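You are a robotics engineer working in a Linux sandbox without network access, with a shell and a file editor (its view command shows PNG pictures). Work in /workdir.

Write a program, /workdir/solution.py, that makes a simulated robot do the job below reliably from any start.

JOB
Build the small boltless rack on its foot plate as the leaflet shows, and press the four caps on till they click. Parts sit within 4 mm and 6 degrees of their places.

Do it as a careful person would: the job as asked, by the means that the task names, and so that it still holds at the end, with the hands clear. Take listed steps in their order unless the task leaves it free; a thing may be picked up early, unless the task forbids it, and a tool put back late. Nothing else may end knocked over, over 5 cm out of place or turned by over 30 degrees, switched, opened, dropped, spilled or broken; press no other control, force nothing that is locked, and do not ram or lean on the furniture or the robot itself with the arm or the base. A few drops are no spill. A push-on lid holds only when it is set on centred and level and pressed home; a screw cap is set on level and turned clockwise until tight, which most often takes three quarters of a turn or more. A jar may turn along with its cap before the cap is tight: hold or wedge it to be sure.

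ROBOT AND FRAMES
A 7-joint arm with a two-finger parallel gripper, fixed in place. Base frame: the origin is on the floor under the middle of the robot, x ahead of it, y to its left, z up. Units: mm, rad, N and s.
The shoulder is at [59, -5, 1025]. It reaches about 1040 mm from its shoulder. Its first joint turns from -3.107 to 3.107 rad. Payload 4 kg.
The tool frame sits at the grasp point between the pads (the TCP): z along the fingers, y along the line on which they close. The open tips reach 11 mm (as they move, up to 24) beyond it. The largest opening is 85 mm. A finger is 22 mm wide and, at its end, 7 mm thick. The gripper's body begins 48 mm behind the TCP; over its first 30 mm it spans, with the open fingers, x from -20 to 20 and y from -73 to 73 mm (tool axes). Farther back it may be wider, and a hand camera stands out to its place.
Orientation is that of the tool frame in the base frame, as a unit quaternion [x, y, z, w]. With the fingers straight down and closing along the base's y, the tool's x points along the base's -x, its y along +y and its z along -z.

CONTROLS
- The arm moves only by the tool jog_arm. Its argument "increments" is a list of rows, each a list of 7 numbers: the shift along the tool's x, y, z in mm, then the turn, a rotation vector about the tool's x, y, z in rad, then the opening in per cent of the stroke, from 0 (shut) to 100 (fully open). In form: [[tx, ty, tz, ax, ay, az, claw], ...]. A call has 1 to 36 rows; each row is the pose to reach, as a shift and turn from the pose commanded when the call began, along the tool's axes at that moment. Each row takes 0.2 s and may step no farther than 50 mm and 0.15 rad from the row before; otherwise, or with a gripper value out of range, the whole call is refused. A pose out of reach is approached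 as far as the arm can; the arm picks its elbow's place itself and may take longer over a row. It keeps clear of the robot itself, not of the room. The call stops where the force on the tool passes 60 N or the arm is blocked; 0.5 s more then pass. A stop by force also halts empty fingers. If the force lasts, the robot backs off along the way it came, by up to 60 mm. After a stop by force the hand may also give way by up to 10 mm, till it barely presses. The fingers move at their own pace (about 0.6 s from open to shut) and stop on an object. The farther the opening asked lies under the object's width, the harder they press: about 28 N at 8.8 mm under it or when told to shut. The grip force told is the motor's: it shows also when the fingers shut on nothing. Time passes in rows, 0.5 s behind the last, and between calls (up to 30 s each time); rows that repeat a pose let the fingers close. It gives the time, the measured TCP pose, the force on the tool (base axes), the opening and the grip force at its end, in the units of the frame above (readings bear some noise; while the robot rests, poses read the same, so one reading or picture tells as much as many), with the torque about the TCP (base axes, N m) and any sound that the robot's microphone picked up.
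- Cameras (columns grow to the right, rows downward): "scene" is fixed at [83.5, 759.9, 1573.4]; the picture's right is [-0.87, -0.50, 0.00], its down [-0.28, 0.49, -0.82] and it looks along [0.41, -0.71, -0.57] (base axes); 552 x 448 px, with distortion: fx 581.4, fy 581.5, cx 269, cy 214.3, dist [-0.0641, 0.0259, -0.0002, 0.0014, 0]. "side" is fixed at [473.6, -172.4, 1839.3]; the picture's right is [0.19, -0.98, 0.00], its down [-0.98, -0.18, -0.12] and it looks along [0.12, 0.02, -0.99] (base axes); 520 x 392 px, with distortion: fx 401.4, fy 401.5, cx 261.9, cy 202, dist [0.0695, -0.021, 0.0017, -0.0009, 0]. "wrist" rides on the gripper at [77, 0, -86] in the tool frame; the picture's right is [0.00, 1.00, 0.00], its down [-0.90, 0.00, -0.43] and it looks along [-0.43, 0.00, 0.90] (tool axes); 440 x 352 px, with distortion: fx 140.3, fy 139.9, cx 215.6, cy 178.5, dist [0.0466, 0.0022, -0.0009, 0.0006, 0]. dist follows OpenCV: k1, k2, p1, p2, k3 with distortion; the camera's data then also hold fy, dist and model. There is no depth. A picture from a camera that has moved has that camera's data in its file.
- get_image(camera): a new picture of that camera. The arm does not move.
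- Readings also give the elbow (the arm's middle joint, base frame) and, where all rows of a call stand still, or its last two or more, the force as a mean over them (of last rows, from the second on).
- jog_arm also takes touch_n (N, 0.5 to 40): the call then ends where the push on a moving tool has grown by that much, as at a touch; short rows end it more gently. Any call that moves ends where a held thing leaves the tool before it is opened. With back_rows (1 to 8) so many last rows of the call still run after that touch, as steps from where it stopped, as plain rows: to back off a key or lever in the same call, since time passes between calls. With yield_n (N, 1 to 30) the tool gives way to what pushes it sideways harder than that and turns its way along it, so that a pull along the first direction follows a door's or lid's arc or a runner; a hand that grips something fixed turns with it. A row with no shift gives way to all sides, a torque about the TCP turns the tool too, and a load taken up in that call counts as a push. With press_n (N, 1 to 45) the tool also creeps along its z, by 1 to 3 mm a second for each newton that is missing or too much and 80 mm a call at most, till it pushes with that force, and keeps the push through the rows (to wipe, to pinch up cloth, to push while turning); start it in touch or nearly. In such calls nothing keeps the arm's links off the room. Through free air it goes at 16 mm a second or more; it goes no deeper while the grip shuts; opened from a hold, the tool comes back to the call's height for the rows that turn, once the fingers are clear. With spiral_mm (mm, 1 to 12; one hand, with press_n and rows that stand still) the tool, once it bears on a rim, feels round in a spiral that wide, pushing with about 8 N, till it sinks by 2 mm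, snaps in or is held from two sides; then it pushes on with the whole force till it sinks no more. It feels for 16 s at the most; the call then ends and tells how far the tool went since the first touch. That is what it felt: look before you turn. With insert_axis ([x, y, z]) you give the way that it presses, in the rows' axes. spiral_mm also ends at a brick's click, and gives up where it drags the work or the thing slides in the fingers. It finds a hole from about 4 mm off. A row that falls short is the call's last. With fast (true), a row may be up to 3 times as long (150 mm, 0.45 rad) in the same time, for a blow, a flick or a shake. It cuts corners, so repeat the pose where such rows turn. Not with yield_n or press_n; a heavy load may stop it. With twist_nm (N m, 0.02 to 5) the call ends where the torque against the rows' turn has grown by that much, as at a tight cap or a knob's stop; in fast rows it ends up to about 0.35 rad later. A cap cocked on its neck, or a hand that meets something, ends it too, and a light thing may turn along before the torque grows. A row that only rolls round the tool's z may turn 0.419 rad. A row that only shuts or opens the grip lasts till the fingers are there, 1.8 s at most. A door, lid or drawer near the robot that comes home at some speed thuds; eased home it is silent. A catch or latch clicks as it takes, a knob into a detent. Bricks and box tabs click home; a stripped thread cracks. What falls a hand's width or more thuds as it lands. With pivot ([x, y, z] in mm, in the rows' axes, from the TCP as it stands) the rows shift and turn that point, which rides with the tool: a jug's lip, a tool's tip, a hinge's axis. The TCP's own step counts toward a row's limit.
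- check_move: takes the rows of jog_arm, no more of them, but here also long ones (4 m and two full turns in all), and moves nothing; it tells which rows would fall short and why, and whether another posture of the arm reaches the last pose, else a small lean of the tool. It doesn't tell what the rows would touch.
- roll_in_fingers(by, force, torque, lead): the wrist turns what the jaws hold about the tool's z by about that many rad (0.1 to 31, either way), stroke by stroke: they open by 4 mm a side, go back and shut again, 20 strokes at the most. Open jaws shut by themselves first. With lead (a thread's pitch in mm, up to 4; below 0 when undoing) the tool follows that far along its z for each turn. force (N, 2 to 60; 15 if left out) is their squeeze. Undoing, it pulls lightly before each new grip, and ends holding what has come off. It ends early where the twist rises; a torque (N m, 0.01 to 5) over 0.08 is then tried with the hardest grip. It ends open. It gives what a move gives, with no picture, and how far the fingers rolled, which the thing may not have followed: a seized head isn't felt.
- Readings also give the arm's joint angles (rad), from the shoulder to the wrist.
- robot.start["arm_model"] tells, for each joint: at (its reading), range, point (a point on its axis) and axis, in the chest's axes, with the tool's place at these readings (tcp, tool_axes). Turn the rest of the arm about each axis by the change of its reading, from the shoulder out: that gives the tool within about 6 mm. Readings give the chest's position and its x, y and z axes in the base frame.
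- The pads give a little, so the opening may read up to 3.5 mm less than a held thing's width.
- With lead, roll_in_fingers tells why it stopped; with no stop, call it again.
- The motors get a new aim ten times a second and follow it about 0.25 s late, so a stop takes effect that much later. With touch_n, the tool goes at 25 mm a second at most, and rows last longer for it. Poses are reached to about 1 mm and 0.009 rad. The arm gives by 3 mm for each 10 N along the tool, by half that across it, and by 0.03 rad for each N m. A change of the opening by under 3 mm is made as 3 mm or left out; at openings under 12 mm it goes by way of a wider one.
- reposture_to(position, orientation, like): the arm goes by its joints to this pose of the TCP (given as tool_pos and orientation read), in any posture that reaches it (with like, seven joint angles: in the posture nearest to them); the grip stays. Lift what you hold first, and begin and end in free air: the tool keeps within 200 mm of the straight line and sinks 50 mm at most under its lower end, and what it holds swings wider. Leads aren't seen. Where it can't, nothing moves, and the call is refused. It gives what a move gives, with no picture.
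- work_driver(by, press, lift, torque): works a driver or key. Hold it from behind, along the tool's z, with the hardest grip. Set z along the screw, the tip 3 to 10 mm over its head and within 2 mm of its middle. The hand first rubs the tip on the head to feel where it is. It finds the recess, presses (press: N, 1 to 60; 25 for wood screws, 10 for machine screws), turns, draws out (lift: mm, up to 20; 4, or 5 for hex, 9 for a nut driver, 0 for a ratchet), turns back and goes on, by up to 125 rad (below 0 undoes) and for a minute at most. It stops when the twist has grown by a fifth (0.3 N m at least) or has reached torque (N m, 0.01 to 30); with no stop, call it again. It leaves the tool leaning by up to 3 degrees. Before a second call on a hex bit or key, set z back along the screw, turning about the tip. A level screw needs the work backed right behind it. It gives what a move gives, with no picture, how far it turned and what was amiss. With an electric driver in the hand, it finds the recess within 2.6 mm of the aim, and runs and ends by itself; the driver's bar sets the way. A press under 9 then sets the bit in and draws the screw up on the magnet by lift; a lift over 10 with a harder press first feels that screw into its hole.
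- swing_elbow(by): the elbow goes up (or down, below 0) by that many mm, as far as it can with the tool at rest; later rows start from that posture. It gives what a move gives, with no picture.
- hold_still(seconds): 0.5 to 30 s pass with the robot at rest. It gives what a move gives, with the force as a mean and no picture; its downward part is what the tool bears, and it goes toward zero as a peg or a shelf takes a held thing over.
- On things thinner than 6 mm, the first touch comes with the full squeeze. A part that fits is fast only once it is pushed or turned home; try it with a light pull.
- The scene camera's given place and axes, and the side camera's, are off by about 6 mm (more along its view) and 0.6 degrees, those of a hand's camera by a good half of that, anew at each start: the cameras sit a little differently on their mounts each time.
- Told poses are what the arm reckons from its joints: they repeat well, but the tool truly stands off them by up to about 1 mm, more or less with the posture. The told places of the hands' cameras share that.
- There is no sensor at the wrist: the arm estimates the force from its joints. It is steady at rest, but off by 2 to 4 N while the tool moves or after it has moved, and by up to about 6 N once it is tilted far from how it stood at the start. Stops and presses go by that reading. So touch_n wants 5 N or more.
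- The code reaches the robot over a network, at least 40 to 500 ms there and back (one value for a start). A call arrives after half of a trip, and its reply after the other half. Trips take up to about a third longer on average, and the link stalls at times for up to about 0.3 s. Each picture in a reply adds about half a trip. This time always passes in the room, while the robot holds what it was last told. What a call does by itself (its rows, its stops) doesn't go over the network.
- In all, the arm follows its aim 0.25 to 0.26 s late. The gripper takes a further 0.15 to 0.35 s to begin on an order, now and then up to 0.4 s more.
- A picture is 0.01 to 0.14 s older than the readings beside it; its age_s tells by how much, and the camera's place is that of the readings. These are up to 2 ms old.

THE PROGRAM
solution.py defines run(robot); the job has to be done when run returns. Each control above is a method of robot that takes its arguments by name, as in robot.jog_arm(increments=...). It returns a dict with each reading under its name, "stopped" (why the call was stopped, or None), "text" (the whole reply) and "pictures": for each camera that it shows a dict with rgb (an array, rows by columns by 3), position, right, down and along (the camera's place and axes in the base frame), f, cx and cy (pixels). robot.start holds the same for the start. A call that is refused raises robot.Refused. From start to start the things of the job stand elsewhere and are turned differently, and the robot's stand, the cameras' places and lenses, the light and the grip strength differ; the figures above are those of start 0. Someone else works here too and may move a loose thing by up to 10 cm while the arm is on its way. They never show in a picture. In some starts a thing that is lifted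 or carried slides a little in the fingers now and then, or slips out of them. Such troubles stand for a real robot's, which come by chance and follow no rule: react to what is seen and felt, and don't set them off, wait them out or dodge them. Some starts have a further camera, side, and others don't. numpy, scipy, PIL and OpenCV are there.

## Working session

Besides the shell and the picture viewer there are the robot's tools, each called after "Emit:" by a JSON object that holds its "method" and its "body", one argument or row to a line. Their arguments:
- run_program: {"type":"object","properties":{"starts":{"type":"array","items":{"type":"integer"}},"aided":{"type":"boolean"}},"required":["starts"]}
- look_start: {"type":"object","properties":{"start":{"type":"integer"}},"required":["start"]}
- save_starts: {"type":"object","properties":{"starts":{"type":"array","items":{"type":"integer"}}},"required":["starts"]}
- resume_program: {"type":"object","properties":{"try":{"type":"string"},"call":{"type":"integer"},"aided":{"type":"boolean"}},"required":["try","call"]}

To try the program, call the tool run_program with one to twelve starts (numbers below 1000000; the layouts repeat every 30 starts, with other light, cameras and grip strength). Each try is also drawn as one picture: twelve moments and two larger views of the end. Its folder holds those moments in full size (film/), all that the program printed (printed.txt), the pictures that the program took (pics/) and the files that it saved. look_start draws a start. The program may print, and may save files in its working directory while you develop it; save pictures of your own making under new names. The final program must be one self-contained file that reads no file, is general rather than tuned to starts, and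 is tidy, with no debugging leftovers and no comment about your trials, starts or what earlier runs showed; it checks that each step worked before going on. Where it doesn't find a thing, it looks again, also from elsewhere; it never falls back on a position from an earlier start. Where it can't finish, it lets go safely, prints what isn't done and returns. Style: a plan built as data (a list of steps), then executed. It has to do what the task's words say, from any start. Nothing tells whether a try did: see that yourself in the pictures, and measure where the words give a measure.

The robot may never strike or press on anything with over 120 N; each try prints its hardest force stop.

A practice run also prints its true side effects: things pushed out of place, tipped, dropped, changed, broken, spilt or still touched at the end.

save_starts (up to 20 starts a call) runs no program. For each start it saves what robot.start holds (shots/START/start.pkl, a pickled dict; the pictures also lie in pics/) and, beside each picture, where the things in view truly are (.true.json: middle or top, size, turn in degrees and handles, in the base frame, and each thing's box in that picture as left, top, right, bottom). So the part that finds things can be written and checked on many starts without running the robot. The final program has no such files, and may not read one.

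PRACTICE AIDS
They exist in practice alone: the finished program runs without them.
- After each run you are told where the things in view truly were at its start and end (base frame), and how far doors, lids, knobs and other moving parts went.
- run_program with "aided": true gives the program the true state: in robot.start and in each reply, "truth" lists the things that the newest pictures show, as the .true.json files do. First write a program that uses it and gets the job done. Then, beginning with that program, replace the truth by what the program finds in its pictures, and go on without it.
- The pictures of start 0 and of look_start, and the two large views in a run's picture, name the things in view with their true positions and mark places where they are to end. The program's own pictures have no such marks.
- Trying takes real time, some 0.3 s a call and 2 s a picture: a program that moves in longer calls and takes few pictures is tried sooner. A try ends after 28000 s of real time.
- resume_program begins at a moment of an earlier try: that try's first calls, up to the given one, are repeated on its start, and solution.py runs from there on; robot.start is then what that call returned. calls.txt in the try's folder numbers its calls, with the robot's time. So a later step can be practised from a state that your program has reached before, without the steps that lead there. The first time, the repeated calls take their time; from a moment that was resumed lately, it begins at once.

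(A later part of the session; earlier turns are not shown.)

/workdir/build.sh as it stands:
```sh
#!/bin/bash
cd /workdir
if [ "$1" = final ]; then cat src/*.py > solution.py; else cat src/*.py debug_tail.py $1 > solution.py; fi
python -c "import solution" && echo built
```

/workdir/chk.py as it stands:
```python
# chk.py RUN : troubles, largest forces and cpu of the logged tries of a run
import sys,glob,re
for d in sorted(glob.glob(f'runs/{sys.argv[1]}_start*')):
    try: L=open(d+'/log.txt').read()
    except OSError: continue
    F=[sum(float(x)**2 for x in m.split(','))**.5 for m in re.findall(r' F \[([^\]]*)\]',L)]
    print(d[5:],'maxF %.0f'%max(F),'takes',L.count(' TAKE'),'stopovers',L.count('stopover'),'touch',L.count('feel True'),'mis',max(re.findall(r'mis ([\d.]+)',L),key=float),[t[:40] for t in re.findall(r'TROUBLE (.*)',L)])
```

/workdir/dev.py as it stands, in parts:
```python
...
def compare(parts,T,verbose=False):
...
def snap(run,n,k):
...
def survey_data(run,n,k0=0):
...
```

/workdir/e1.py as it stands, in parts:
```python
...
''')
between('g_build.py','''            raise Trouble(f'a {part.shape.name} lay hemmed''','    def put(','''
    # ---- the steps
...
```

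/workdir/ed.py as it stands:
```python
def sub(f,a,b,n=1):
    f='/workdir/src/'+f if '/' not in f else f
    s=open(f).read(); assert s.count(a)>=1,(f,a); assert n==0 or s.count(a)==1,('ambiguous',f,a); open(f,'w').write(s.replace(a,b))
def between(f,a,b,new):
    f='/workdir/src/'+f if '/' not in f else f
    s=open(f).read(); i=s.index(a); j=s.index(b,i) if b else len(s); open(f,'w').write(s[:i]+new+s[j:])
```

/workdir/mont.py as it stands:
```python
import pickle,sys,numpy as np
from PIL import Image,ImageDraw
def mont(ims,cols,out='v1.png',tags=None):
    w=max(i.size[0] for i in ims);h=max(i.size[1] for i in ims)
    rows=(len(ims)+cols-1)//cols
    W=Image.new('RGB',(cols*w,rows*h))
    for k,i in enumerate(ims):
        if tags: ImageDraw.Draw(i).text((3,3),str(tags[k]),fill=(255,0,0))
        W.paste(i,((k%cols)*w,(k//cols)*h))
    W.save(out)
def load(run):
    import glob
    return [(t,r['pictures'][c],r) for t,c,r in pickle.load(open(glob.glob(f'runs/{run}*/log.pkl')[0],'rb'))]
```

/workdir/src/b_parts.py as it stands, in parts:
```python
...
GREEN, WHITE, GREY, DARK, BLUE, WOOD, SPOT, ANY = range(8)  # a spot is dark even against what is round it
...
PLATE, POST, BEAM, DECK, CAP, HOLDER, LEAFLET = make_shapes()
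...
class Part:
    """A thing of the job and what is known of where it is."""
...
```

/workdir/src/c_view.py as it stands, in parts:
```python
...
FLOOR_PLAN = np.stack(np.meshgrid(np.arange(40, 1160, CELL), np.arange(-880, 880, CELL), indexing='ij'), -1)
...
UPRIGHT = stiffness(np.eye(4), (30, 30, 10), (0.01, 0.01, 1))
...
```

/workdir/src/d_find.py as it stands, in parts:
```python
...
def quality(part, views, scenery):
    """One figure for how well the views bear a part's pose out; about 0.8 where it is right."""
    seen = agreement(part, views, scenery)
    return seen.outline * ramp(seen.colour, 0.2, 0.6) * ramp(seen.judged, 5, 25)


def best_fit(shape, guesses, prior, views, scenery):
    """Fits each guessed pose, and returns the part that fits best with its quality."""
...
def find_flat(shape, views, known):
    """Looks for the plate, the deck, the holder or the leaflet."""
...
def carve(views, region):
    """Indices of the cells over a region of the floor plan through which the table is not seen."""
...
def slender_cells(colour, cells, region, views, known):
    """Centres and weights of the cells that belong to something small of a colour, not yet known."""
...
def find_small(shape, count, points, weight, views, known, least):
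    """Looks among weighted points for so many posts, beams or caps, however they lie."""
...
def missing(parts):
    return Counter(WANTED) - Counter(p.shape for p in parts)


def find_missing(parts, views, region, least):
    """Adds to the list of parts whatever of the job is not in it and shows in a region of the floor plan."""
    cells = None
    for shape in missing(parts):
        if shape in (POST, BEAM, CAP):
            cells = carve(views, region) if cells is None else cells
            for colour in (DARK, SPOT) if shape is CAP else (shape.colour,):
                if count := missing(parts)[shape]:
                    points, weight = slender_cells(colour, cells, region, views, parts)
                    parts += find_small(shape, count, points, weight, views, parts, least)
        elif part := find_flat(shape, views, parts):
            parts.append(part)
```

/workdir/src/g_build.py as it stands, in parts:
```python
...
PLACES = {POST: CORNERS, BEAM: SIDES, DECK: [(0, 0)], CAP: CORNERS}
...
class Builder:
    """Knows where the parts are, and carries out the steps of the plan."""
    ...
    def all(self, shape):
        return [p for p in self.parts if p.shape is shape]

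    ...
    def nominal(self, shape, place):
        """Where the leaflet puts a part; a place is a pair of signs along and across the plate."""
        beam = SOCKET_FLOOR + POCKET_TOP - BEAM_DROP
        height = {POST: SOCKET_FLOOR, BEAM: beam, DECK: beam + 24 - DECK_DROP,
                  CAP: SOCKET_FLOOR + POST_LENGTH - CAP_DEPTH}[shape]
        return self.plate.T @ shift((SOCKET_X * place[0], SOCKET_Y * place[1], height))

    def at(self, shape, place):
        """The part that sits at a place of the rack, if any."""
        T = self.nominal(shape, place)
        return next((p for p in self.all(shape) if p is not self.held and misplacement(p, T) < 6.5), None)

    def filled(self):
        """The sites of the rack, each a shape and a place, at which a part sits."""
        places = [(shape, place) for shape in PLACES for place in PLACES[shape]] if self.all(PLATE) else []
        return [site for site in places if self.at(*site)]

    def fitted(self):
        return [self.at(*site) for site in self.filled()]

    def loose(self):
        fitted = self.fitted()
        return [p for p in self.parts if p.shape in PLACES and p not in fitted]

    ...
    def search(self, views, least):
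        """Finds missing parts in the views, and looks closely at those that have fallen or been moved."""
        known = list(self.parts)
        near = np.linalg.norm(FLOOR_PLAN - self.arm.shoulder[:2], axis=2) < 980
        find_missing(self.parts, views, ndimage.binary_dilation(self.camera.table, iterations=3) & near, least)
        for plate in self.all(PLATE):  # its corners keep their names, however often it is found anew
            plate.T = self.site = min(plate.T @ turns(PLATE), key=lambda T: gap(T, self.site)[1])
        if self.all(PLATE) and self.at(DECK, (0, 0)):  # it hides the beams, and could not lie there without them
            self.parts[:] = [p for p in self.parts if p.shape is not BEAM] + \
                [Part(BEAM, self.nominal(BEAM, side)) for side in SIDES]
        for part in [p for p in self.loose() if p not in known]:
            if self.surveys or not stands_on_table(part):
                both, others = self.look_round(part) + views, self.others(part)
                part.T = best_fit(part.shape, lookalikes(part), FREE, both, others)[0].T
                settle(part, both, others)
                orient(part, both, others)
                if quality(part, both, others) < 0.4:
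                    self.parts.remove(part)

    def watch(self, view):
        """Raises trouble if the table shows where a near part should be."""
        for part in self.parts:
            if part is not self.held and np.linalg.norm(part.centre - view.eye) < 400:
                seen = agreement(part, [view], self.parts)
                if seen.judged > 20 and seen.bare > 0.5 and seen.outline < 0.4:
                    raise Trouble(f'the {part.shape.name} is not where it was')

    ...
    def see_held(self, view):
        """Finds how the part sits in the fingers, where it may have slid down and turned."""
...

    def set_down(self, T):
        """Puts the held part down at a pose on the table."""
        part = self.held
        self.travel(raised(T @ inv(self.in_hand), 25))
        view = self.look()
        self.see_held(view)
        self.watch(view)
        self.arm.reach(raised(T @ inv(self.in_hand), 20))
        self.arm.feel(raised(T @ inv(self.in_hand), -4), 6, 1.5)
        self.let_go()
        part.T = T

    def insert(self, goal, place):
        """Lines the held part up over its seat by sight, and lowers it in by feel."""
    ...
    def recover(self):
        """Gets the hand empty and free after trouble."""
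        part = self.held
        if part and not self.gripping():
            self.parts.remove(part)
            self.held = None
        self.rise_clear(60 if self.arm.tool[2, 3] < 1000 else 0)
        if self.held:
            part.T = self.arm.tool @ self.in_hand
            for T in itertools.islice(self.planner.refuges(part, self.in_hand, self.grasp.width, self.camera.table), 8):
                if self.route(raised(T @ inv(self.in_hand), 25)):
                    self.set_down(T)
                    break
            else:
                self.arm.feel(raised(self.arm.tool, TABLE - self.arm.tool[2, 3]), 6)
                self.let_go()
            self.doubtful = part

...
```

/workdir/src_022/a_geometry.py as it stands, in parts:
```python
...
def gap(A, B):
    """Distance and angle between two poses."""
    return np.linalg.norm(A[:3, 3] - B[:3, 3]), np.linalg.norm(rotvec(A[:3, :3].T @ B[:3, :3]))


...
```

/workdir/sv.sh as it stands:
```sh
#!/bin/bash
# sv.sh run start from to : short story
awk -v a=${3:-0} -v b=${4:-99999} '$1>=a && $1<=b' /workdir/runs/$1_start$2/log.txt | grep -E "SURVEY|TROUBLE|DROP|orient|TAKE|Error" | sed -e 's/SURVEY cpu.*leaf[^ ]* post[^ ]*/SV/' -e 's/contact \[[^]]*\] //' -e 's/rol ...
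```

```bash
cd /workdir && ./sv.sh 023 59 0 99999 260 | head -40; python chk.py 023; awk '/SURVEY/{n++} n>=1 && n<2' runs/023_start59/log.txt | cut -c1-200 | head -90 | tail -50
```

```text
 303.1 SV deck[649,112,770]t164 beam[492,-543,752] beam[364,-585,752] post[723,-184,820] post[719,221,750]t90 post[529,64,820] post[509,138,820] cap[417,130,748] cap[391,-27,748] cap[412,-100,748] cap[464,-81,748]
 303.1 TAKE [ 723,-184, 820.] close 0 lean 11/11 final
 356.5 TAKE [529, 64,820.] close 0 lean 0/0 final
 399.3 TAKE [509,138,820.] close 0 lean 0/0 final
 443.4 TAKE [719,221,750.] close 0 lean 11/11 stopover [540,429,750.]
 482.7 TAKE [580,360,750.] close 0 lean 34/56 stopover [480,340,740.]
 532.9 TAKE [480,340,820.] close 0 lean 0/0 final
 588.4 TAKE [ 364,-585, 752.] close 1 lean 0/0 final
 637.4 TAKE [ 492,-543, 752.] close 1 lean 11/11 final
 847.7 SURVEY cpu 5 cam [4.34 2.87 1.74] [-0.01 0.32 0.26] foot[601,-266,760] leaf[927,-166,837] beam[541,-266,863] beam[662,-267,863] post[659,-387,831] post[543,-145,831] post[662,-147,831] post[539,-386,831] cap[417,130,748] cap[391,-27,748] cap[412,-100,74
 847.7 TAKE [496,328,758.] close 0 lean 0/0 final
 893.2 TAKE [417,130,748.] close 1 lean 22/23 final
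 945.7 TAKE [464,-81,748.] close 1 lean 11/11 final
 994.5 TAKE [391,-27,748.] close 1 lean 23/23 final
1046.4 TAKE [ 412,-100, 748.] close 1 lean 22/23 final
1266.3 SV post[543,-146,832] post[663,-147,831] post[539,-386,831] cap[660,-387,907] cap[539,-386,907] cap[543,-147,908] cap[663,-147,907] post[605,28,760] deck[601,-266,885] beam[661,-267,863] beam[541,-266,863]
023_start59 maxF 34 takes 13 stopovers 2 touch 14 mis 1.8 []
 379.5   held post pre T[0.0, -0.5, 0.1] t1/0 y-0 fit [-0.3, 0.2, -0.0] [0.1, 0.0, 0.0] [  0.64   0.91 140.74   0.01] post T[0.3, -0.7, 0.1] t1/0 y-0
 379.5   rack foot [0.5, 0.4] q0.77/114
 385.2    .69 jog 19 {'touch_n': 7} [663.0, -146.8, 896.2] F [1.3, -0.1, 2.1] w 20.0 q3 0.5 
 385.2   feel False left [0.2, -0.0, 4.1] [0.0, 0.1, 0.2]
 387.4    .70 jog 3  [663.0, -146.8, 896.2] F [2.1, -0.1, -2.1] w 27.2 q3 0.5 mean force: [2.05, -0.06, -2.1]
 390.2    .71 jog 10  [662.3, -146.8, 958.1] F [1.3, -0.5, -1.6] w 27.2 q3 0.5 mean force: [1.28, -0.6, -1.61]
 394.1    .72 jog 16  [587.5, -242.1, 902.1] F [0.0, -1.1, 0.1] w 27.2 q3 0.6 mean force: [-0.12, -1.18, 0.05]
 394.1   PIC 25
 399.3    .74 jog 20  [639.5, -26.6, 901.3] F [1.3, -1.0, -1.6] w 27.2 q3 0.5 mean force: [1.39, -0.88, -1.57]
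 399.3   PIC 26
 399.3   rack foot [-0.2, -0.6] q0.88/275 ; post [0.1, -0.8] q0.65/240
 399.3   INSPECT post mis 0.5 T[-0.4, 0.4, 0.2] t0/0 y1
 399.3 PUT post (-1, 1)
 399.3  TAKE [509. 138. 820.] contact [  0.   0. 136.] close 0 lean 0/0 roll 0.00 open 42.0 final
 401.9    .76 jog 3  [639.5, -26.6, 901.5] F [1.3, -1.0, -1.6] w 42.4 q3 0.5 mean force: [1.32, -1.03, -1.59]
 406.5    .77 jog 19  [508.9, 137.7, 950.1] F [1.6, -0.5, -3.5] w 42.4 q3 0.3 mean force: [1.58, -0.49, -3.48]
 406.5   PIC 27
 406.5   confirm post [0.2, -0.1, -0.0] [0.0, 0.0, 0.3] [  0.62   0.91 136.18   0.07] T[0.2, -1.2, 0.1] t0/0 y0
 410.4    .79 jog 14 {'touch_n': 10} [508.8, 138.4, 884.1] F [0.0, -0.6, -1.6] w 42.4 q3 0.2 
 410.4   feel False left [0.1, 0.2, -0.1] [0.0, -0.0, -0.1]
 412.2    .80 jog 3  [508.8, 138.3, 884.5] F [0.3, -0.8, -1.6] w 20.0 q3 0.2 mean force: [0.19, -0.73, -1.6]
 414.3    .81 jog 7  [508.6, 138.1, 914.6] F [-1.0, -2.3, -2.7] w 20.0 q3 0.2 mean force: [-0.98, -2.39, -2.47]
 422.4    .82 jog 36  [539.6, -385.3, 938.6] F [1.2, 0.4, -1.7] w 20.0 q3 0.5 mean force: [1.12, 0.19, -1.66]
 422.4   PIC 28
 422.4   held post pre T[-0.5, 0.2, 0.0] t0/0 y1 fit [-1.0, 0.2, 0.0] [0.0, 0.0, 0.0] [  0.86   0.93 126.33   0.02] post T[0.5, 0.0, -0.0] t0/0 y1
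 422.4   rack foot [-0.2, 0.1] q0.87/164
 428.3    .84 jog 19 {'touch_n': 7} [540.0, -386.4, 896.5] F [0.0, 0.4, 3.4] w 20.0 q3 0.5 
 428.3   feel False left [0.1, -0.6, 4.0] [0.1, 0.0, 0.1]
 430.5    .85 jog 3  [539.9, -386.4, 896.5] F [0.7, -0.1, -1.1] w 27.2 q3 0.5 mean force: [0.71, -0.1, -1.02]
 433.2    .86 jog 10  [539.6, -385.8, 958.1] F [0.4, 1.2, -1.5] w 27.2 q3 0.5 mean force: [0.41, 1.19, -1.34]
 438.2    .87 jog 21  [569.7, -267.8, 901.7] F [0.5, -1.6, -2.0] w 27.2 q3 0.6 mean force: [0.53, -1.68, -2.11]
 438.2   PIC 29
 443.4    .89 jog 20  [429.5, -440.0, 902.3] F [-0.2, 0.2, -1.5] w 27.2 q3 0.7 mean force: [-0.1, 0.07, -1.52]
 443.4   PIC 30
 443.4   rack foot [0.3, 0.3] q0.78/283 ; post [-0.3, -0.3] q0.66/338
 443.4   INSPECT post mis 1.1 T[0.4, -0.0, 0.3] t0/0 y1
 443.4 PUT post (1, 1)
 443.4  TAKE [719. 221. 750.] contact [ 0.  0. 80.] close 0 lean 11/11 roll 0.00 open 42.0 stopover [540. 429. 750.]
 446.7    .91 jog 3  [429.5, -440.0, 902.4] F [-0.2, 0.2, -1.4] w 42.4 q3 0.7 mean force: [-0.21, 0.17, -1.42]
 455.2    .92 jog 36  [586.8, 162.4, 844.6] F [0.1, -1.3, -0.9] w 42.4 q3 0.6 mean force: [0.07, -1.19, -0.83]
 458.5    .93 jog 13  [714.3, 222.1, 816.5] F [-0.9, -1.1, -0.2] w 42.4 q3 0.5 mean force: [-0.69, -1.24, -0.49]
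 458.5   PIC 31
 458.5   confirm post [-0.4, -0.1, -0.0] [-0.0, -0.0, -0.1] [  0.78   1.   233.63   0.  ] T[0.7, -0.8, 0.1] t90/90 y-0
 461.5    .95 jog 9 {'touch_n': 10} [714.0, 221.8, 772.3] F [1.1, -1.8, -0.2] w 42.4 q3 0.5 
 461.5   feel False left [-0.1, 0.2, 0.5] [-0.1, -0.1, 0.0]
 463.2    .96 jog 3  [714.2, 221.6, 772.3] F [1.0, -1.7, -0.6] w 20.0 q3 0.5 mean force: [1.07, -2.12, -0.4]
 465.4    .97 jog 7  [714.7, 221.3, 802.5] F [-0.8, -1.9, -3.0] w 20.0 q3 0.6 mean force: [-0.86, -1.71, -2.76]
 471.6    .98 jog 27  [577.2, 362.8, 796.8] F [3.2, -0.7, -3.0] w 20.0 q3 0.8 mean force: [3.16, -0.71, -2.96]
 471.6   PIC 32
 471.6   held post pre T[-0.3, -1.2, 0.6] t90/90 y-0 fit [-0.5, 0.0, 0.0] [0.1, -0.1, -0.1] [  0.89   0.94 159.9    0.01] post T[0.4, -1.2, 0.6] t90/90 y-0
```

View /workdir/runs/023_start59/film.png

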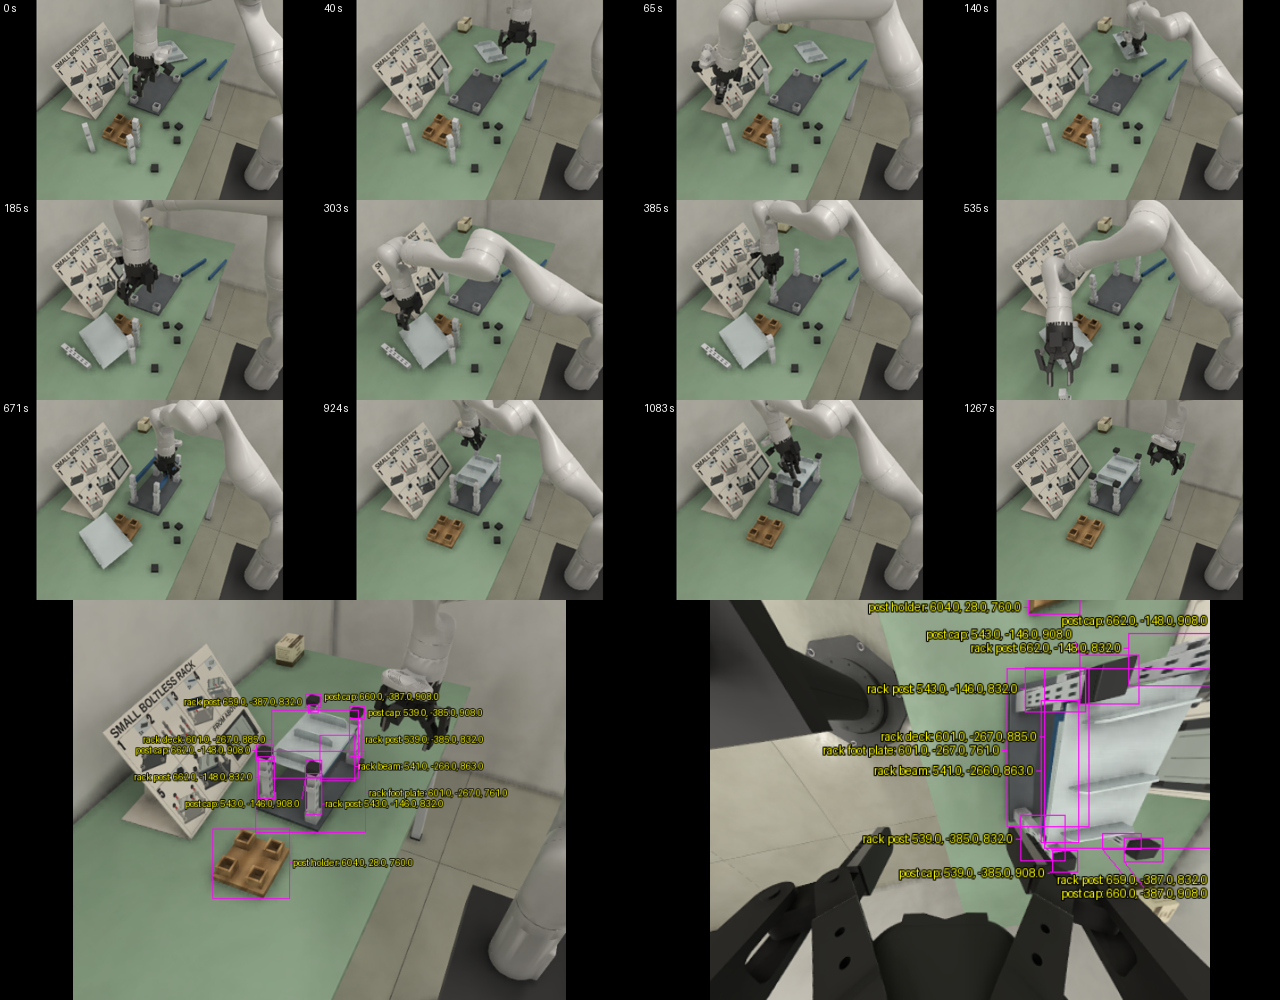

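```bash
cd /workdir && awk '$1>=690 && $1<=765' runs/023_start59/log.txt | cut -c1-170; grep SURVEY runs/023_start59/log.txt | cut -c1-420; grep -o "post holder[^;]*" runs/022_start59/printed.txt | head; python - <<'EOF'
import pickle,glob
for f in sorted(glob.glob('runs/023_start59/s0*.pkl')):
    s=pickle.load(open(f,'rb'))
    t=[x for x in s['truth'] or [] if 'holder' in x['name']]
    if t: print(int(s['t']),[round(v) for v in t[0]['centre']],end=' ')
EOF
```

```text
 693.1    .170 jog 3  [440.9, -336.3, 1011.7] F [-0.6, -0.4, -0.5] w 30.4 q3 0.6 mean force: [-0.61, -0.39, -0.52]
 701.1    .171 jog 36  [538.7, 140.1, 892.7] F [-1.7, -0.8, 0.2] w 30.4 q3 0.7 mean force: [-1.68, -0.7, 0.16]
 705.0    .172 jog 16  [522.4, 187.5, 811.2] F [-1.6, 0.6, 1.8] w 30.4 q3 0.8 mean force: [-1.63, 0.62, 1.69]
 705.0   PIC 48
 705.0   confirm deck [-0.2, 2.1, -0.0] [0.0, 0.0, 0.2] [  0.5    0.92 133.4    0.04] T[0.8, -2.8, -1.3] t164/165 y0
 707.0    .174 jog 4  [522.0, 189.3, 811.2] F [-1.3, 0.2, 0.7] w 30.4 q3 0.8 mean force: [-1.32, 0.22, 0.82]
 709.8    .175 jog 10 {'touch_n': 10} [551.7, 166.7, 785.3] F [-1.8, 0.4, 1.5] w 30.4 q3 0.8 
 709.8   feel False left [-0.2, 0.1, -0.7] [-0.0, -0.0, -0.0]
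 711.5    .176 jog 3  [551.8, 167.2, 786.4] F [-1.8, 1.4, 3.4] w 12.4 q3 0.8 mean force: [-1.94, 1.01, 2.66]
 716.1    .177 jog 19  [553.4, 164.5, 909.6] F [-0.3, -0.6, -1.2] w 3.2 q3 0.8 mean force: [-0.25, -0.66, -1.16]
 724.6    .178 jog 36  [555.1, 205.8, 971.6] F [-0.6, -1.1, -3.6] w 3.2 q3 0.3 mean force: [-0.32, -0.73, -3.28]
 728.6    .179 jog 16  [555.4, 224.3, 885.4] F [-1.4, -2.3, -2.8] w 3.2 q3 0.1 mean force: [-1.4, -2.26, -2.85]
 730.7    .180 jog 7  [555.3, 223.6, 870.3] F [-1.2, -2.1, -0.9] w 2.8 q3 0.1 mean force: [-1.21, -2.03, -1.06]
 732.5    .181 jog 3  [555.2, 223.6, 869.9] F [-1.5, -2.2, -1.6] w 30.0 q3 0.1 mean force: [-1.56, -2.18, -1.48]
 737.0    .182 jog 19  [554.9, 224.5, 775.2] F [-2.2, -2.4, -0.7] w 30.0 q3 0.1 mean force: [-2.05, -2.46, -0.93]
 740.0    .183 jog 11  [574.0, 192.7, 801.4] F [-2.4, -1.7, -1.2] w 30.0 q3 0.2 mean force: [-2.57, -1.84, -1.51]
 745.0    .184 jog 21  [527.6, 174.1, 1059.8] F [-0.7, -1.4, 0.3] w 30.0 q3 0.6 mean force: [-0.78, -1.48, 0.32]
 747.1    .185 jog 3  [527.6, 174.1, 1059.7] F [-0.8, -1.4, 0.4] w 85.2 q3 0.6 mean force: [-0.72, -1.4, 0.34]
 751.7    .186 jog 19  [287.5, 378.6, 1015.5] F [0.8, -1.7, -2.4] w 85.2 q3 0.3 mean force: [0.81, -1.61, -2.41]
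 751.7   PIC 49
 757.0    .188 jog 21  [412.0, 264.9, 1014.6] F [-1.0, 0.2, -0.1] w 85.2 q3 0.3 mean force: [-0.86, 0.16, -0.11]
 757.0   PIC 50
 763.0    .190 jog 24  [485.7, 114.9, 1015.2] F [-0.1, -1.2, -2.3] w 85.2 q3 0.6 mean force: [-0.13, -1.3, -2.26]
 763.0   PIC 51
 303.1 SURVEY cpu 35 cam [4.34 2.87 1.74] [-0.01  0.32  0.26] foot[601,-266,761] leaf[926,-166,837] post[622,30,760] deck[649,112,770]t164 beam[492,-543,752] beam[364,-585,752] post[723,-184,820] post[719,221,750]t90 post[529,64,820] post[509,138,820] cap[417,130,748] cap[391,-27,748] cap[412,-100,748] cap[464,-81,748]
 847.7 SURVEY cpu 5 cam [4.34 2.87 1.74] [-0.01  0.32  0.26] foot[601,-266,760] leaf[927,-166,837] beam[541,-266,863] beam[662,-267,863] post[659,-387,831] post[543,-145,831] post[662,-147,831] post[539,-386,831] cap[417,130,748] cap[391,-27,748] cap[412,-100,748] cap[464,-81,748] post[605,29,760] deck[496,328,758]
1266.3 SURVEY cpu 8 cam [4.34 2.87 1.74] [-0.01  0.32  0.26] foot[601,-266,760] leaf[927,-166,837] post[660,-387,831] post[543,-146,832] post[663,-147,831] post[539,-386,831] cap[660,-387,907] cap[539,-386,907] cap[543,-147,908] cap[663,-147,907] post[605,28,760] deck[601,-266,885] beam[661,-267,863] beam[541,-266,863]
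179 [622, 29, 760] 185 [622, 29, 760] 190 [622, 29, 760] 196 [622, 29, 760] 211 [622, 29, 760] 216 [622, 29, 760] 221 [622, 29, 760] 227 [622, 29, 760] 242 [622, 29, 760] 246 [622, 29, 760] 249 [622, 29, 760] 290 [622, 29, 760] 294 [622, 29, 760] 298 [622, 29, 760] 303 [622, 29, 760] 321 [622, 29, 760] 356 [622, 29, 760] 364 [622, 29, 760] 379 [622, 29, 760] 394 [622, 29, 760] 399 [622, 29, 760] 406 [622, 29, 760] 438 [622, 29, 760] 458 [622, 29, 760] 471 [622, 29, 760] 500 [622, 29, 760] 521 [622, 29, 760] 548 [622, 29, 760] 567 [622, 29, 760] 583 [622, 29, 760] 588 [622, 29, 760] 614 [622, 29, 760] 616 [622, 29, 760] 633 [622, 29, 760] 637 [622, 29, 760] 663 [622, 29, 760] 680 [622, 29, 760] 705 [622, 29, 760] 757 [604, 28, 760] 763 [604, 28, 760] 768 [604, 28, 760] 774 [604, 28, 760] 789 [604, 28, 760] 794 [604, 28, 760] 800 [604, 28, 760] 805 [604, 28, 760] 820 [604, 28, 760] 824 [604, 28, 760] 828 [604, 28, 760] 843 [604, 28, 760] 847 [604, 28, 760] 856 [604, 28, 760] 874 [604, 28, 760] 893 [604, 28, 760] 902 [604, 28, 760] 941 [604, 28, 760] 955 [604, 28, 760] 975 [604, 28, 760] 990 [604, 28, 760] 994 [604, 28, 760] 1001 [604, 28, 760] 1042 [604, 28, 760] 1059 [604, 28, 760] 1074 [604, 28, 760] 1087 [604, 28, 760] 1091 [604, 28, 760] 1095 [604, 28, 760] 1117 [604, 28, 760] 1121 [604, 28, 760] 1138 [604, 28, 760] 1160 [604, 28, 760] 1163 [604, 28, 760] 1194 [604, 28, 760] 1200 [604, 28, 760] 1206 [604, 28, 760] 
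```

Emit:
{"method": "resume_program", "body": {
  "try": "022_start35",
  "call": 272,
  "aided": true
}}

```text
start 35: the program ran to its end; ended at 1359 s after 149 calls; force stops 0; side effects: rk post2 is still touched; picture: runs/024_start35/film.png
truly, at the start (base frame, mm): rack foot plate middle [470.0, -101.0, 761.0], turned -90.0 degrees; rack post middle [591.0, 1.0, 820.0], turned -61.0 degrees; rack post middle [579.0, 219.0, 820.0], turned -150.0 degrees; rack post middle [790.0, 7.0, 750.0], turned -17.0 degrees; rack post middle [594.0, 135.0, 820.0], turned -176.0 degrees; rack beam middle [506.0, -399.0, 752.0], turned -88.0 degrees; rack beam middle [424.0, -434.0, 752.0], turned -93.0 degrees; rack deck middle [620.0, -420.0, 758.0], turned -89.0 degrees; post cap middle [489.0, 364.0, 748.0], turned 32.0 degrees; post cap middle [674.0, -27.0, 748.0], turned 62.0 degrees; post cap middle [720.0, -96.0, 748.0], turned -42.0 degrees; post cap middle [825.0, 116.0, 748.0], turned -43.0 degrees; post holder middle [673.0, 180.0, 760.0], turned -90.0 degrees
truly, at the end (base frame, mm): rack foot plate middle [470.0, -101.0, 761.0], turned -90.0 degrees; rack post middle [501.0, 221.0, 820.0], turned -60.0 degrees; rack post middle [410.0, -221.0, 832.0], turned -90.0 degrees; rack post middle [560.0, 301.0, 845.0], turned 120.0 degrees; rack post middle [712.0, 44.0, 750.0], turned 93.0 degrees; rack beam middle [620.0, 197.0, 860.0], turned 120.0 degrees; rack beam middle [520.0, -419.0, 752.0], turned -30.0 degrees; rack deck middle [689.0, -181.0, 758.0], turned -82.0 degrees; post cap middle [489.0, 364.0, 748.0], turned 32.0 degrees; post cap middle [674.0, -27.0, 748.0], turned 62.0 degrees; post cap middle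 [661.0, 400.0, 748.0], turned -180.0 degrees; post cap middle [825.0, 116.0, 748.0], turned -43.0 degrees; post holder middle [673.0, 180.0, 760.0], turned -90.0 degrees
stand post 3: the post is not where it was
look the table over: the post is not where it was
look the table over: the post is not where it was
look the table over: the post is not where it was
look the table over: the post is not where it was
look the table over: the post is not where it was
look the table over: the post is not where it was
Not done: stand post 1, stand post 2, stand post 3, stand post 4, hook in beam 1, hook in beam 2, lay the deck on, set cap 1 on, set cap 2 on, set cap 3 on, set cap 4 on, press cap 1 home, press cap 2 home, press cap 3 home, press cap 4 home
```

```bash
cd /workdir && grep -E "SURVEY|TROUBLE|TAKE|RECOVER|PUT|INSPECT" runs/024_start35/log.txt | cut -c1-420; ./sv.sh 022 35 700 1000 330
```

```text
   0.0 RECOVER None 0.0
1081.4 SURVEY cpu 61 cam [-1.66  0.12  1.32] [-0.28  0.42 -0.11] foot[470,-102,761] leaf[966,-183,837] post[673,179,760] deck[689,-182,758]t179 post[530,18,832] post[530,-222,832] post[751,-189,767]t90 cap[810,-154,749] cap[490,363,748] cap[826,114,749] cap[675,-28,749] beam[530,-101,864] post[410,18,832]
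1081.4 PUT post (-1, 1)
1081.4  TAKE [ 810. -154.  749.] contact [0.  0.  8.5] close 1 lean 23/22 roll 0.08 open 35.0 stopover [660. 400. 740.]
1150.8  TAKE [ 530. -101.  864.] contact [ 0.  0. 12.] close 1 lean 2/0 roll 0.00 open 34.0 stopover [ 520. -420.  740.]
1201.4  TAKE [ 530. -222.  832.] contact [  0.   0. 136.] close 0 lean 1/0 roll 0.00 open 42.0 stopover [500. 220. 740.]
1248.0  TAKE [530.  18. 832.] contact [  0.   0. 136.] close 0 lean 0/0 roll 0.00 open 42.0 stopover [620.  40. 740.]
1284.7  TAKE [410.  18. 832.] contact [  0.   0. 136.] close 0 lean 11/11 roll 0.00 open 42.0 stopover [560. 300. 740.]
1313.8 TROUBLE the post is not where it was
1313.8 RECOVER post 19.9
1320.0 TROUBLE the post is not where it was
1320.0 RECOVER post 19.9
1326.3 TROUBLE the post is not where it was
1326.3 RECOVER post 19.9
1332.9 TROUBLE the post is not where it was
1332.9 RECOVER post 19.9
1339.4 TROUBLE the post is not where it was
1339.4 RECOVER post 19.9
1345.9 TROUBLE the post is not where it was
1345.9 RECOVER post 19.9
1352.3 TROUBLE the post is not where it was
1352.3 RECOVER post 19.9
1358.7 TROUBLE the post is not where it was
 733.0 SV deck[620,-420,758] beam[530,-102,863] post[530,18,831] post[530,-222,831] post[409,18,831] cap[489,363,748] cap[675,-28,748] cap[825,115,749] cap[721,-97,748] post[410,-222,831] beam[426,-365,746]t90
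 733.0 TAKE [ 426,-365, 746.] close 2 lean 34/56 stopover [666,450,849.]
 784.1 TAKE [660,440,849.] close 1 lean 45/45 final
 852.7 TAKE [ 620,-420, 758.] close 0 lean 11/11 final
 876.5 DROP deck [ 516,-172, 968.]
 881.6 TROUBLE the part fell out of the fingers
 971.3 orient cap [ 810,-153, 749.] up 1.0 0.0/-17.2
 999.7 orient cap [ 810,-153, 748.] up 1.0 0.0/-26.4
 999.7 SV beam[530,-102,863] post[530,18,831] post[530,-222,831] post[409,18,831] cap[489,363,748] cap[674,-27,749] cap[825,115,749] post[409,-222,831] beam[410,-102,863] deck[689,-181,775] cap[810,-153,748]
 999.7 TAKE [ 689,-181, 775.] close 0 lean 0/0 final
```

View /workdir/runs/024_start35/film.png

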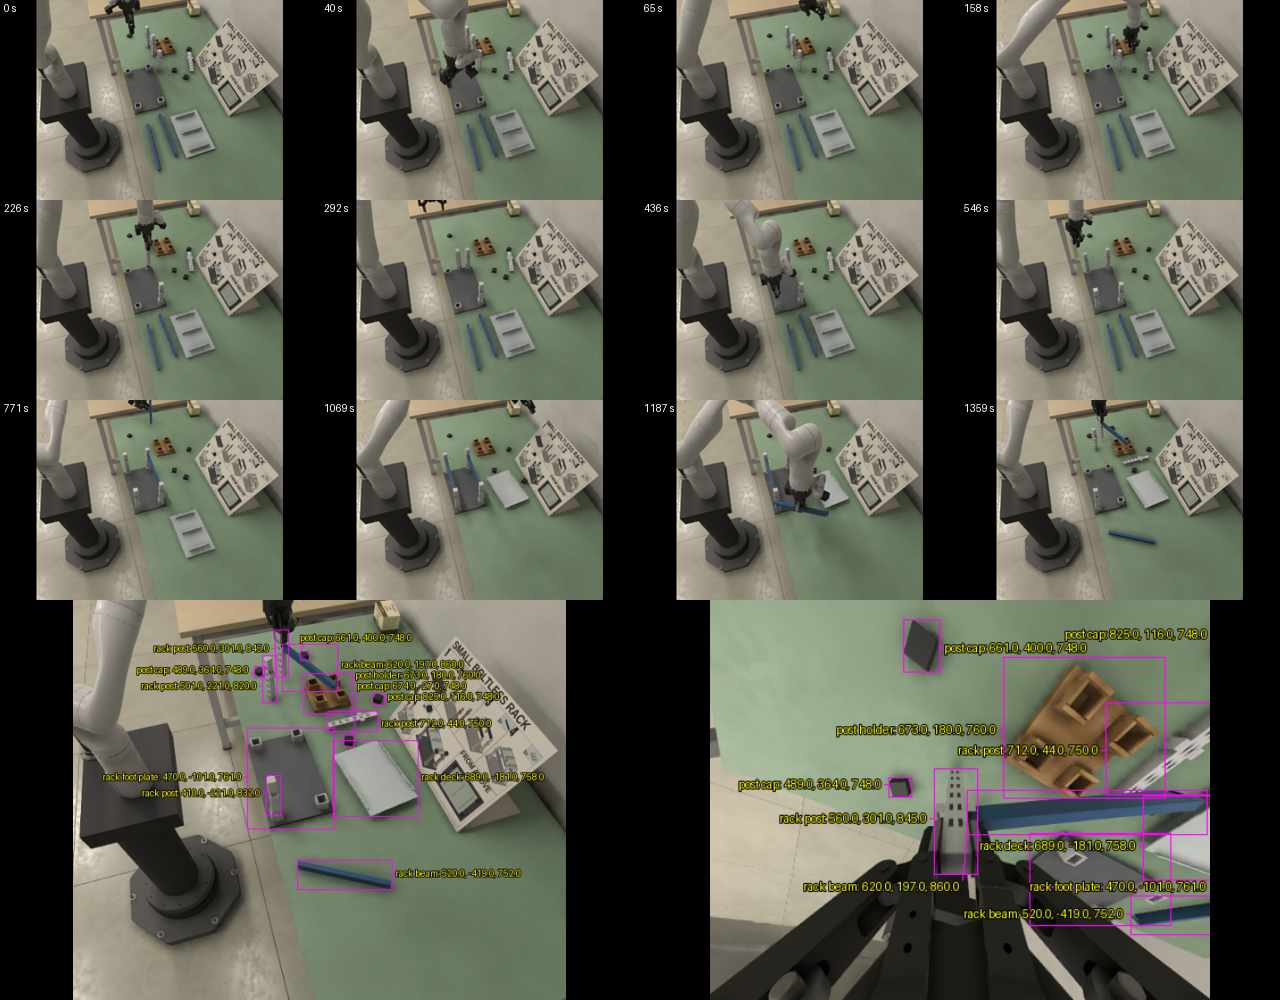

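```bash
cd /workdir && cat > /tmp/e.py <<'EOF'
import sys; sys.path.insert(0,'/workdir')
from ed import *
between('d_find.py','def find_missing(',None,'''def find_missing(parts, views, region, least, vacancies):
    """Adds to the list of parts whatever of the job is not in it and shows in a region of the floor plan.

    The poses that vacancies gives for a shape are tried first.
    """
    cells = None
    for shape in missing(parts):
        for T in vacancies(shape):
            part, score = best_fit(shape, [T], UPRIGHT, views, parts)
            if missing(parts)[shape] and score > least and gap(part.T, T)[0] < 4:
                parts.append(part)
        if shape in (POST, BEAM, CAP):
            cells = carve(views, region) if cells is None else cells
            for colour in (DARK, SPOT) if shape is CAP else (shape.colour,):
                if count := missing(parts)[shape]:
                    points, weight = slender_cells(colour, cells, region, views, parts)
                    parts += find_small(shape, count, points, weight, views, parts, least)
        elif missing(parts)[shape] and (part := find_flat(shape, views, parts)):
            parts.append(part)


''')
sub('g_build.py','''    def fitted(self):
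''','''    def vacancies(self, shape):
        """The poses of the rack's empty places for a shape."""
        places = PLACES.get(shape, []) if self.all(PLATE) else []
        return [self.nominal(shape, place) for place in places if not self.at(shape, place)]

    def fitted(self):
''')
sub('g_build.py','''        find_missing(self.parts, views, ndimage.binary_dilation(self.camera.table, iterations=3) & near, least)
''','''        region = ndimage.binary_dilation(self.camera.table, iterations=3) & near
        find_missing(self.parts, views, region, least, self.vacancies)
''')
sub('g_build.py','''    def set_down(self, T):
        """Puts the held part down at a pose on the table."""
''','''    def set_down(self, T, wary=True):
        """Puts the held part down at a pose on the table; if wary, only where the parts round it are as known."""
''')
sub('g_build.py','''        self.see_held(view)
        self.watch(view)
''','''        self.see_held(view)
        if wary:
            self.watch(view)
''')
sub('g_build.py','''                    self.set_down(T)
                    break
''','''                    self.set_down(T, wary=False)
                    break
''')
EOF
python /tmp/e.py; tail -c 300 src/d_find.py | cat -A | tail -5; ./build.sh; cat dev.py; cat t14.py; cat tdet2.py; grep -n "UPRIGHT\|RESTING =\|FREE =" src/c_view.py
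```

```text
                    parts += find_small(shape, count, points, weight, views, parts, least)$
        elif missing(parts)[shape] and (part := find_flat(shape, views, parts)):$
            parts.append(part)$
$
$
built
import glob,pickle,sys,time,json,os
from PIL import Image,ImageDraw
for f in sorted(glob.glob('/workdir/src/*.py')): exec(compile(open(f).read(),f,'exec'))
from mont import mont
S8=[0,2,3,5,12,14,17,22,25,26,27,28]
def rec(n,run='008'): return pickle.load(open(f'runs/{run}_start{n}/log.pkl','rb'))
def alltruth(L):
    out=[]
    for t,c,r in L:
        for x in r.get('truth',[]):
            if not any(x['name']==y['name'] and np.abs(np.subtract(x['centre'],y['centre'])).max()<4 for y in out): out.append(x)
    return out
NAMES={'rack foot plate':PLATE,'rack post':POST,'rack beam':BEAM,'rack deck':DECK,'post cap':CAP}
def tparts(T):
    out=[]
    for x in T:
        s=NAMES.get(x['name'])
        if s is None or x['tilt']>3: continue
        out.append(Part(s,pose(turn(Z,np.radians(x['yaw'])),(*x['centre'][:2],x['foot_top_z'][0]))))
    return out
np.set_printoptions(precision=2,suppress=True,linewidth=200)
def toolT(r): return pose(Rotation.from_quat(r['orientation']).as_matrix(),r['tool_pos'])
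def mkviews(L):
    L=[x for x in L if x[1]=='wrist']
    cam=Camera([r['pictures']['wrist'] for t,c,r in L]); V=[]
    for t,c,r in L:
        rd=r['reading']; v=View(cam,r['pictures'][c],toolT(rd),rd['width']); v.rgb=r['pictures'][c]['rgb']; v.tag=t; V.append(v)
    return cam,V
def overlay(v,parts,crop=None,sc=3,scenery=(),match=True,around=None,half=50):
    if around is not None:
        u=v.project(np.array([around]))[0][0]; crop=(int(u[0])-half,int(u[1])-half,int(u[0])+half,int(u[1])+half)
    crop=crop or (0,0,*v.size)
    im=Image.fromarray(v.rgb).crop(crop); im=im.resize((im.size[0]*sc,im.size[1]*sc),Image.BICUBIC); d=ImageDraw.Draw(im)
    B=Boxes([(p.T,p.shape.boxes) for p in dict.fromkeys(list(parts)+list(scenery))])
    for p in parts:
        e=visible_edges(v,p.shape,p.T,B)
        if len(e[0])==0: continue
        uv=v.project(apply(p.T,e[0]))[0]
        for (x,y),o in zip((uv+0.5-crop[:2])*sc,e[4]): d.ellipse((x-.8,y-.8,x+.8,y+.8),fill=(255,0,0) if o else (255,0,255))
    return im
def yawof(T): return np.degrees(math.atan2(T[1,0],T[0,0]))
NAMES2=dict(NAMES); NAMES2.update({'post holder':HOLDER,'rack leaflet':LEAFLET})
def compare(parts,T,verbose=False):
    out=[];used=set()
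    for x in T:
        s=NAMES2.get(x['name'])
        if s is None: continue
        c=[p for p in parts if p.shape is s]
        def cen(p):
            P=apply(p.T,s.boxes.reshape(-1,3) if s is LEAFLET else s.corners); return p.centre if s is not LEAFLET else apply(p.T,[0,0,162])
        if not c: out.append('MISS '+s.name+str(x['centre'])); continue
        p=min(c,key=lambda p:np.linalg.norm(cen(p)-x['centre'])); d=cen(p)-x['centre']
        if np.linalg.norm(d)>25: out.append('MISS '+s.name+str(x['centre'])); continue
        used.add(p); tilt=np.degrees(np.arccos(np.clip(p.T[2,2],-1,1)))
        per=90 if s is CAP else 180
        dy=(yawof(p.T)-x['yaw']+per/2)%per-per/2 if x['tilt']<30 else 0
        if s is LEAFLET: tilt=0
        if verbose or np.abs(d).max()>(8 if s is LEAFLET else 2.5) or abs(dy)>4 or abs(tilt-x['tilt'])>3: out.append('%s%s d%s y%.1f t%.0f/%d'%(s.name,np.round(x['centre']).astype(int).tolist(),np.round(d,1).tolist(),dy,tilt,x['tilt']))
    out+=['EXTRA %s %s'%(p.shape.name,np.round(p.centre).tolist()) for p in parts if p not in used]
    return out
SH={s.name:s for s in WANTED}
def loadparts(n): return [Part(SH[k],T) for k,T in pickle.load(open(f'/tmp/parts{n}.pkl','rb'))]
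def wire(v,items,crop=None,sc=2,gamma=1):
    crop=crop or (0,0,*v.size)
    im=Image.fromarray(np.clip((v.rgb/255.)**gamma*255,0,255).astype('u1')).crop(crop); im=im.resize((im.size[0]*sc,im.size[1]*sc),Image.BICUBIC); d=ImageDraw.Draw(im)
    for T,boxes in items:
      for b in boxes:
        for i,j,k in ((0,1,2),(1,2,0),(2,0,1)):
            for sj in(0,1):
                for sk in (0,1):
                    P=np.zeros((20,3)); P[:,i]=np.linspace(b[0,i],b[1,i],20); P[:,j]=b[sj,j]; P[:,k]=b[sk,k]
                    uv,ok=v.project(apply(T,P)); uv=(uv[ok]+.5-crop[:2])*sc
                    if len(uv)>1: d.line([tuple(x) for x in uv],fill=(255,0,0))
    return im

class _Cam: pass
def snap(run,n,k):
    s=pickle.load(open(f'runs/{run}_start{n}/s{k:03d}.pkl','rb'))
    c=Camera.__new__(Camera); c.error=s['error']; c.tint=s['tint']; c.table=pickle.load(open(sorted(glob.glob(f'runs/{run}_start{n}/survey*.pkl'))[0],'rb'))['table']
    v=View(c,*s['shot']); v.rgb=s['shot'][0]['rgb']
    parts=[Part(SH[a],T) for a,T,h in s['parts']]
    held=next((p for p,(a,T,h) in zip(parts,s['parts']) if h),None)
    if held: held.T=v.tool@s['in_hand']
    return v,parts,held,s

def survey_data(run,n,k0=0):
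    f=sorted(glob.glob(f'runs/{run}_start{n}/survey*.pkl'))[0]; d=pickle.load(open(f,'rb'))
    S=[pickle.load(open(f'runs/{run}_start{n}/s{k:03d}.pkl','rb')) for k in range(k0,40) if os.path.exists(f'runs/{run}_start{n}/s{k:03d}.pkl')]
    S=[s for s in S if s['error'] is None]
    cam=Camera([s['shot'][0] for s in S]); cam.error=d['error']; cam.table=d['table']; V=[]
    for s in S: v=View(cam,*s['shot']); v.rgb=s['shot'][0]['rgb']; V.append(v)
    T=[]
    for s in S:
        for x in s['truth'] or []:
            if not any(x['name']==y['name'] and np.abs(np.subtract(x['centre'],y['centre'])).max()<4 for y in T): T.append(x)
    return V,[Part(SH[a],T_) for a,T_,h in d['parts']],d['table'],T

def last_survey(run,n,k=-1):
    f=sorted(glob.glob(f'runs/{run}_start{n}/survey*.pkl'))[k]; d=pickle.load(open(f,'rb'))
    parts=[Part(SH[a],T_) for a,T_,h in d['parts']]
    b=Builder.__new__(Builder); b.parts=parts; b.camera=_Cam(); b.camera.table=b.table=d['table']; b.planner=Planner(np.array([60,0,1024.8]),parts); b.held=None; b.pressed=set()
    return b
def plan_view(parts,extra=(),sc=1.0):
    im=Image.new('RGB',(int(1100*sc),int(720*sc)),(200,230,200)); d=ImageDraw.Draw(im)
    def P(p): return ((400-p[1])*sc,(1020-p[0])*sc)
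    for T,boxes,col in [(p.T,p.shape.solid,(0,0,0)) for p in parts]+[(T,b,(255,0,0)) for T,b in extra]:
        for b in boxes:
            c=apply(T,skin([b],1e4)); h=cv2.convexHull(c[:,:2].astype('f4'))[:,0]
            d.polygon([P(p) for p in h],outline=col)
    return im
def near(run,n,c,ks,m=8):
    L=[]
    for k in ks:
        try: v,parts,held,s=snap(run,n,k)
        except Exception as e: continue
        uv,ok=v.project(np.array([c],float))
        if ok[0] and sample(v.clear,uv)[0,6]>.5: L.append((np.linalg.norm(v.eye-c),k,v))
    return sorted(L,key=lambda x:x[0])[:m]
def pics(run,n,t0,t1): return [int(l.split()[-1]) for l in open(f'runs/{run}_start{n}/log.txt') if ' PIC ' in l and t0<float(l.split()[0])<t1]
exec(open('dev.py').read())
exec(open('t10.py').read().split("if __name__")[0].split('\n',1)[1])
def last(run,n,j=-1):
    L=[l.split()[0] for l in open(f'runs/{run}_start{n}/log.txt') if 'SURVEY' in l]
    return resurvey(run,n,float(L[j-1])+1,float(L[j]))
if __name__=='__main__':
  for n in (30,44):
    V,parts=last('022',n); k=len(parts); t=time.time()
    find_missing(parts,V,ndimage.binary_dilation(V[0].camera.table,iterations=3),0.42); print(n,[(p.shape.name,p.centre,p.T[2,2],quality(p,V,parts)) for p in parts[k:]],time.time()-t)
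exec(open('/workdir/dev.py').read())
THR=float(os.environ.get('THR',.15))
for a in sys.argv[1:]:
    run,n=a.split(':'); n=int(n); t=time.time()
    if run=='008':
        L=rec(n); cam,V=mkviews(L); T=alltruth(L)
        cam.table=table_top(V); large=[]; [large.extend(filter(None,[find_flat(s,V,large)])) for s in (PLATE,LEAFLET,DECK)]; large=[p for p in large if p.shape is not LEAFLET]; fit({p:RESTING for p in large},V,[],(3,3,2,1.5,1,1,.7),calibrate=True)
    else:
        V,_,table,T=survey_data(run,n); V[0].camera.table=table
    table=V[0].camera.table; parts=[]
    near=np.linalg.norm(FLOOR_PLAN-(60,0),axis=2)<980
    find_missing(parts,V,ndimage.binary_dilation(table,iterations=3)&near,.52)
    print(a,'%.0fs'%(time.time()-t),[x for x in compare(parts,T) if not x.startswith('leaf')],'minq',[round(min(quality(p,V,parts) for p in parts if p.shape is s),2).item() for s in (POST,BEAM,CAP)],flush=True)
197:RESTING = stiffness(np.eye(4), (30, 30, 0.15), (0.002, 0.002, 1))
198:UPRIGHT = stiffness(np.eye(4), (30, 30, 10), (0.01, 0.01, 1))
199:FREE = stiffness(np.eye(4), 20, 0.3)
```

```bash
cd /workdir && cat > t17.py <<'EOF'
exec(open('/workdir/dev.py').read())
def fresh():
    b=Builder.__new__(Builder); b.parts=[]; b.held=None; b.pressed=set(); return b
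near=np.linalg.norm(FLOOR_PLAN-(60,0),axis=2)<980
for a in sys.argv[1:]:
    run,n,*last=a.split(':'); n=int(n); t=time.time()
    if last:
        K=len(glob.glob(f'runs/{run}_start{n}/s[0-9]*.pkl')); S=[snap(run,n,k) for k in range(K-15,K)]; V=[s[0] for s in S]; table=V[0].camera.table
        T=[]
        for s in S:
            for x in s[3]['truth'] or []:
                if not any(x['name']==y['name'] and np.abs(np.subtract(x['centre'],y['centre'])).max()<4 for y in T): T.append(x)
    else:
        V,_,table,T=survey_data(run,n); V[0].camera.table=table
    b=fresh(); parts=b.parts
    find_missing(parts,V,ndimage.binary_dilation(table,iterations=3)&near,.52,b.vacancies)
    print(a,'%.0fs'%(time.time()-t),'fitted',len(b.filled()),[x for x in compare(parts,T) if not x.startswith('leaf')],'minq',[round(float(min([quality(p,V,parts) for p in parts if p.shape is s],default=-1)),2) for s in (POST,BEAM,CAP)],flush=True)
EOF
export OMP_NUM_THREADS=1; (python t17.py 024:35 018:29:l 018:6:l 018:15:l 018:21:l > /tmp/a.txt 2>&1 &  python t17.py 018:29 018:6 018:15 018:21 018:25 018:4 018:22 018:28 > /tmp/b.txt 2>&1; wait); cat /tmp/a.txt /tmp/b.txt | cut -c1-500
```

```text
024:35 14s fitted 6 [] minq [0.8, 0.89, 0.92]
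018:29:l 19s fitted 8 ['MISS post[659.0, -387.0, 832.0]', 'MISS beam[542.0, -266.0, 863.0]', 'MISS beam[661.0, -267.0, 863.0]', 'cap[659, -387, 908] d[0.7, 0.5, -3.1] y0.0 t0/0'] minq [0.76, -1.0, 0.55]
018:6:l 19s fitted 7 ['MISS post[743.0, -220.0, 832.0]', 'post[743, 19, 832] d[-2.0, 1.0, 3.1] y10.5 t0/0', 'MISS beam[744.0, -100.0, 863.0]', 'MISS beam[624.0, -100.0, 863.0]'] minq [0.67, -1.0, 0.6]
018:15:l 15s fitted 7 ['MISS post[699.0, -268.0, 832.0]', 'MISS post[730.0, -30.0, 832.0]', 'MISS beam[714.0, -149.0, 863.0]', 'MISS beam[596.0, -133.0, 863.0]'] minq [0.83, -1.0, 0.87]
018:21:l 25s fitted 8 ['MISS post[681.0, -210.0, 832.0]', 'MISS beam[674.0, -90.0, 863.0]', 'MISS beam[554.0, -98.0, 863.0]'] minq [0.76, -1.0, 0.84]
018:29 26s fitted 0 [] minq [0.81, 0.9, 0.96]
018:6 25s fitted 0 [] minq [0.82, 0.83, 0.96]
018:15 24s fitted 0 [] minq [0.85, 0.85, 0.94]
018:21 30s fitted 0 [] minq [0.68, 0.86, 0.89]
018:25 26s fitted 0 [] minq [0.76, 0.79, 0.89]
018:4 25s fitted 0 ['deck[754, -554, 758] d[-0.5, 2.7, -0.0] y0.5 t0/0'] minq [0.74, 0.91, 0.95]
018:22 24s fitted 0 [] minq [0.69, 0.85, 0.72]
018:28 26s fitted 0 [] minq [0.7, 0.82, 0.89]
```

```bash
cd /workdir && cat > /tmp/e.py <<'EOF'
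import sys; sys.path.insert(0,'/workdir')
from ed import *
between('g_build.py','''        if self.all(PLATE) and self.at(DECK, (0, 0)):''','''        for part in [p for p in self.loose() if p not in known]:''','''        if (DECK, (0, 0)) in self.filled():  # it hides posts and beams, and could not lie there without them
            mistaken = [p for p in self.loose() if p.shape in (POST, BEAM)]
            hidden = [Part(shape, T) for shape in (POST, BEAM) for T in self.vacancies(shape)]
            self.parts[:] = [p for p in self.parts if p not in mistaken] + hidden
''')
EOF
python /tmp/e.py; ./build.sh
```

```text
built
```

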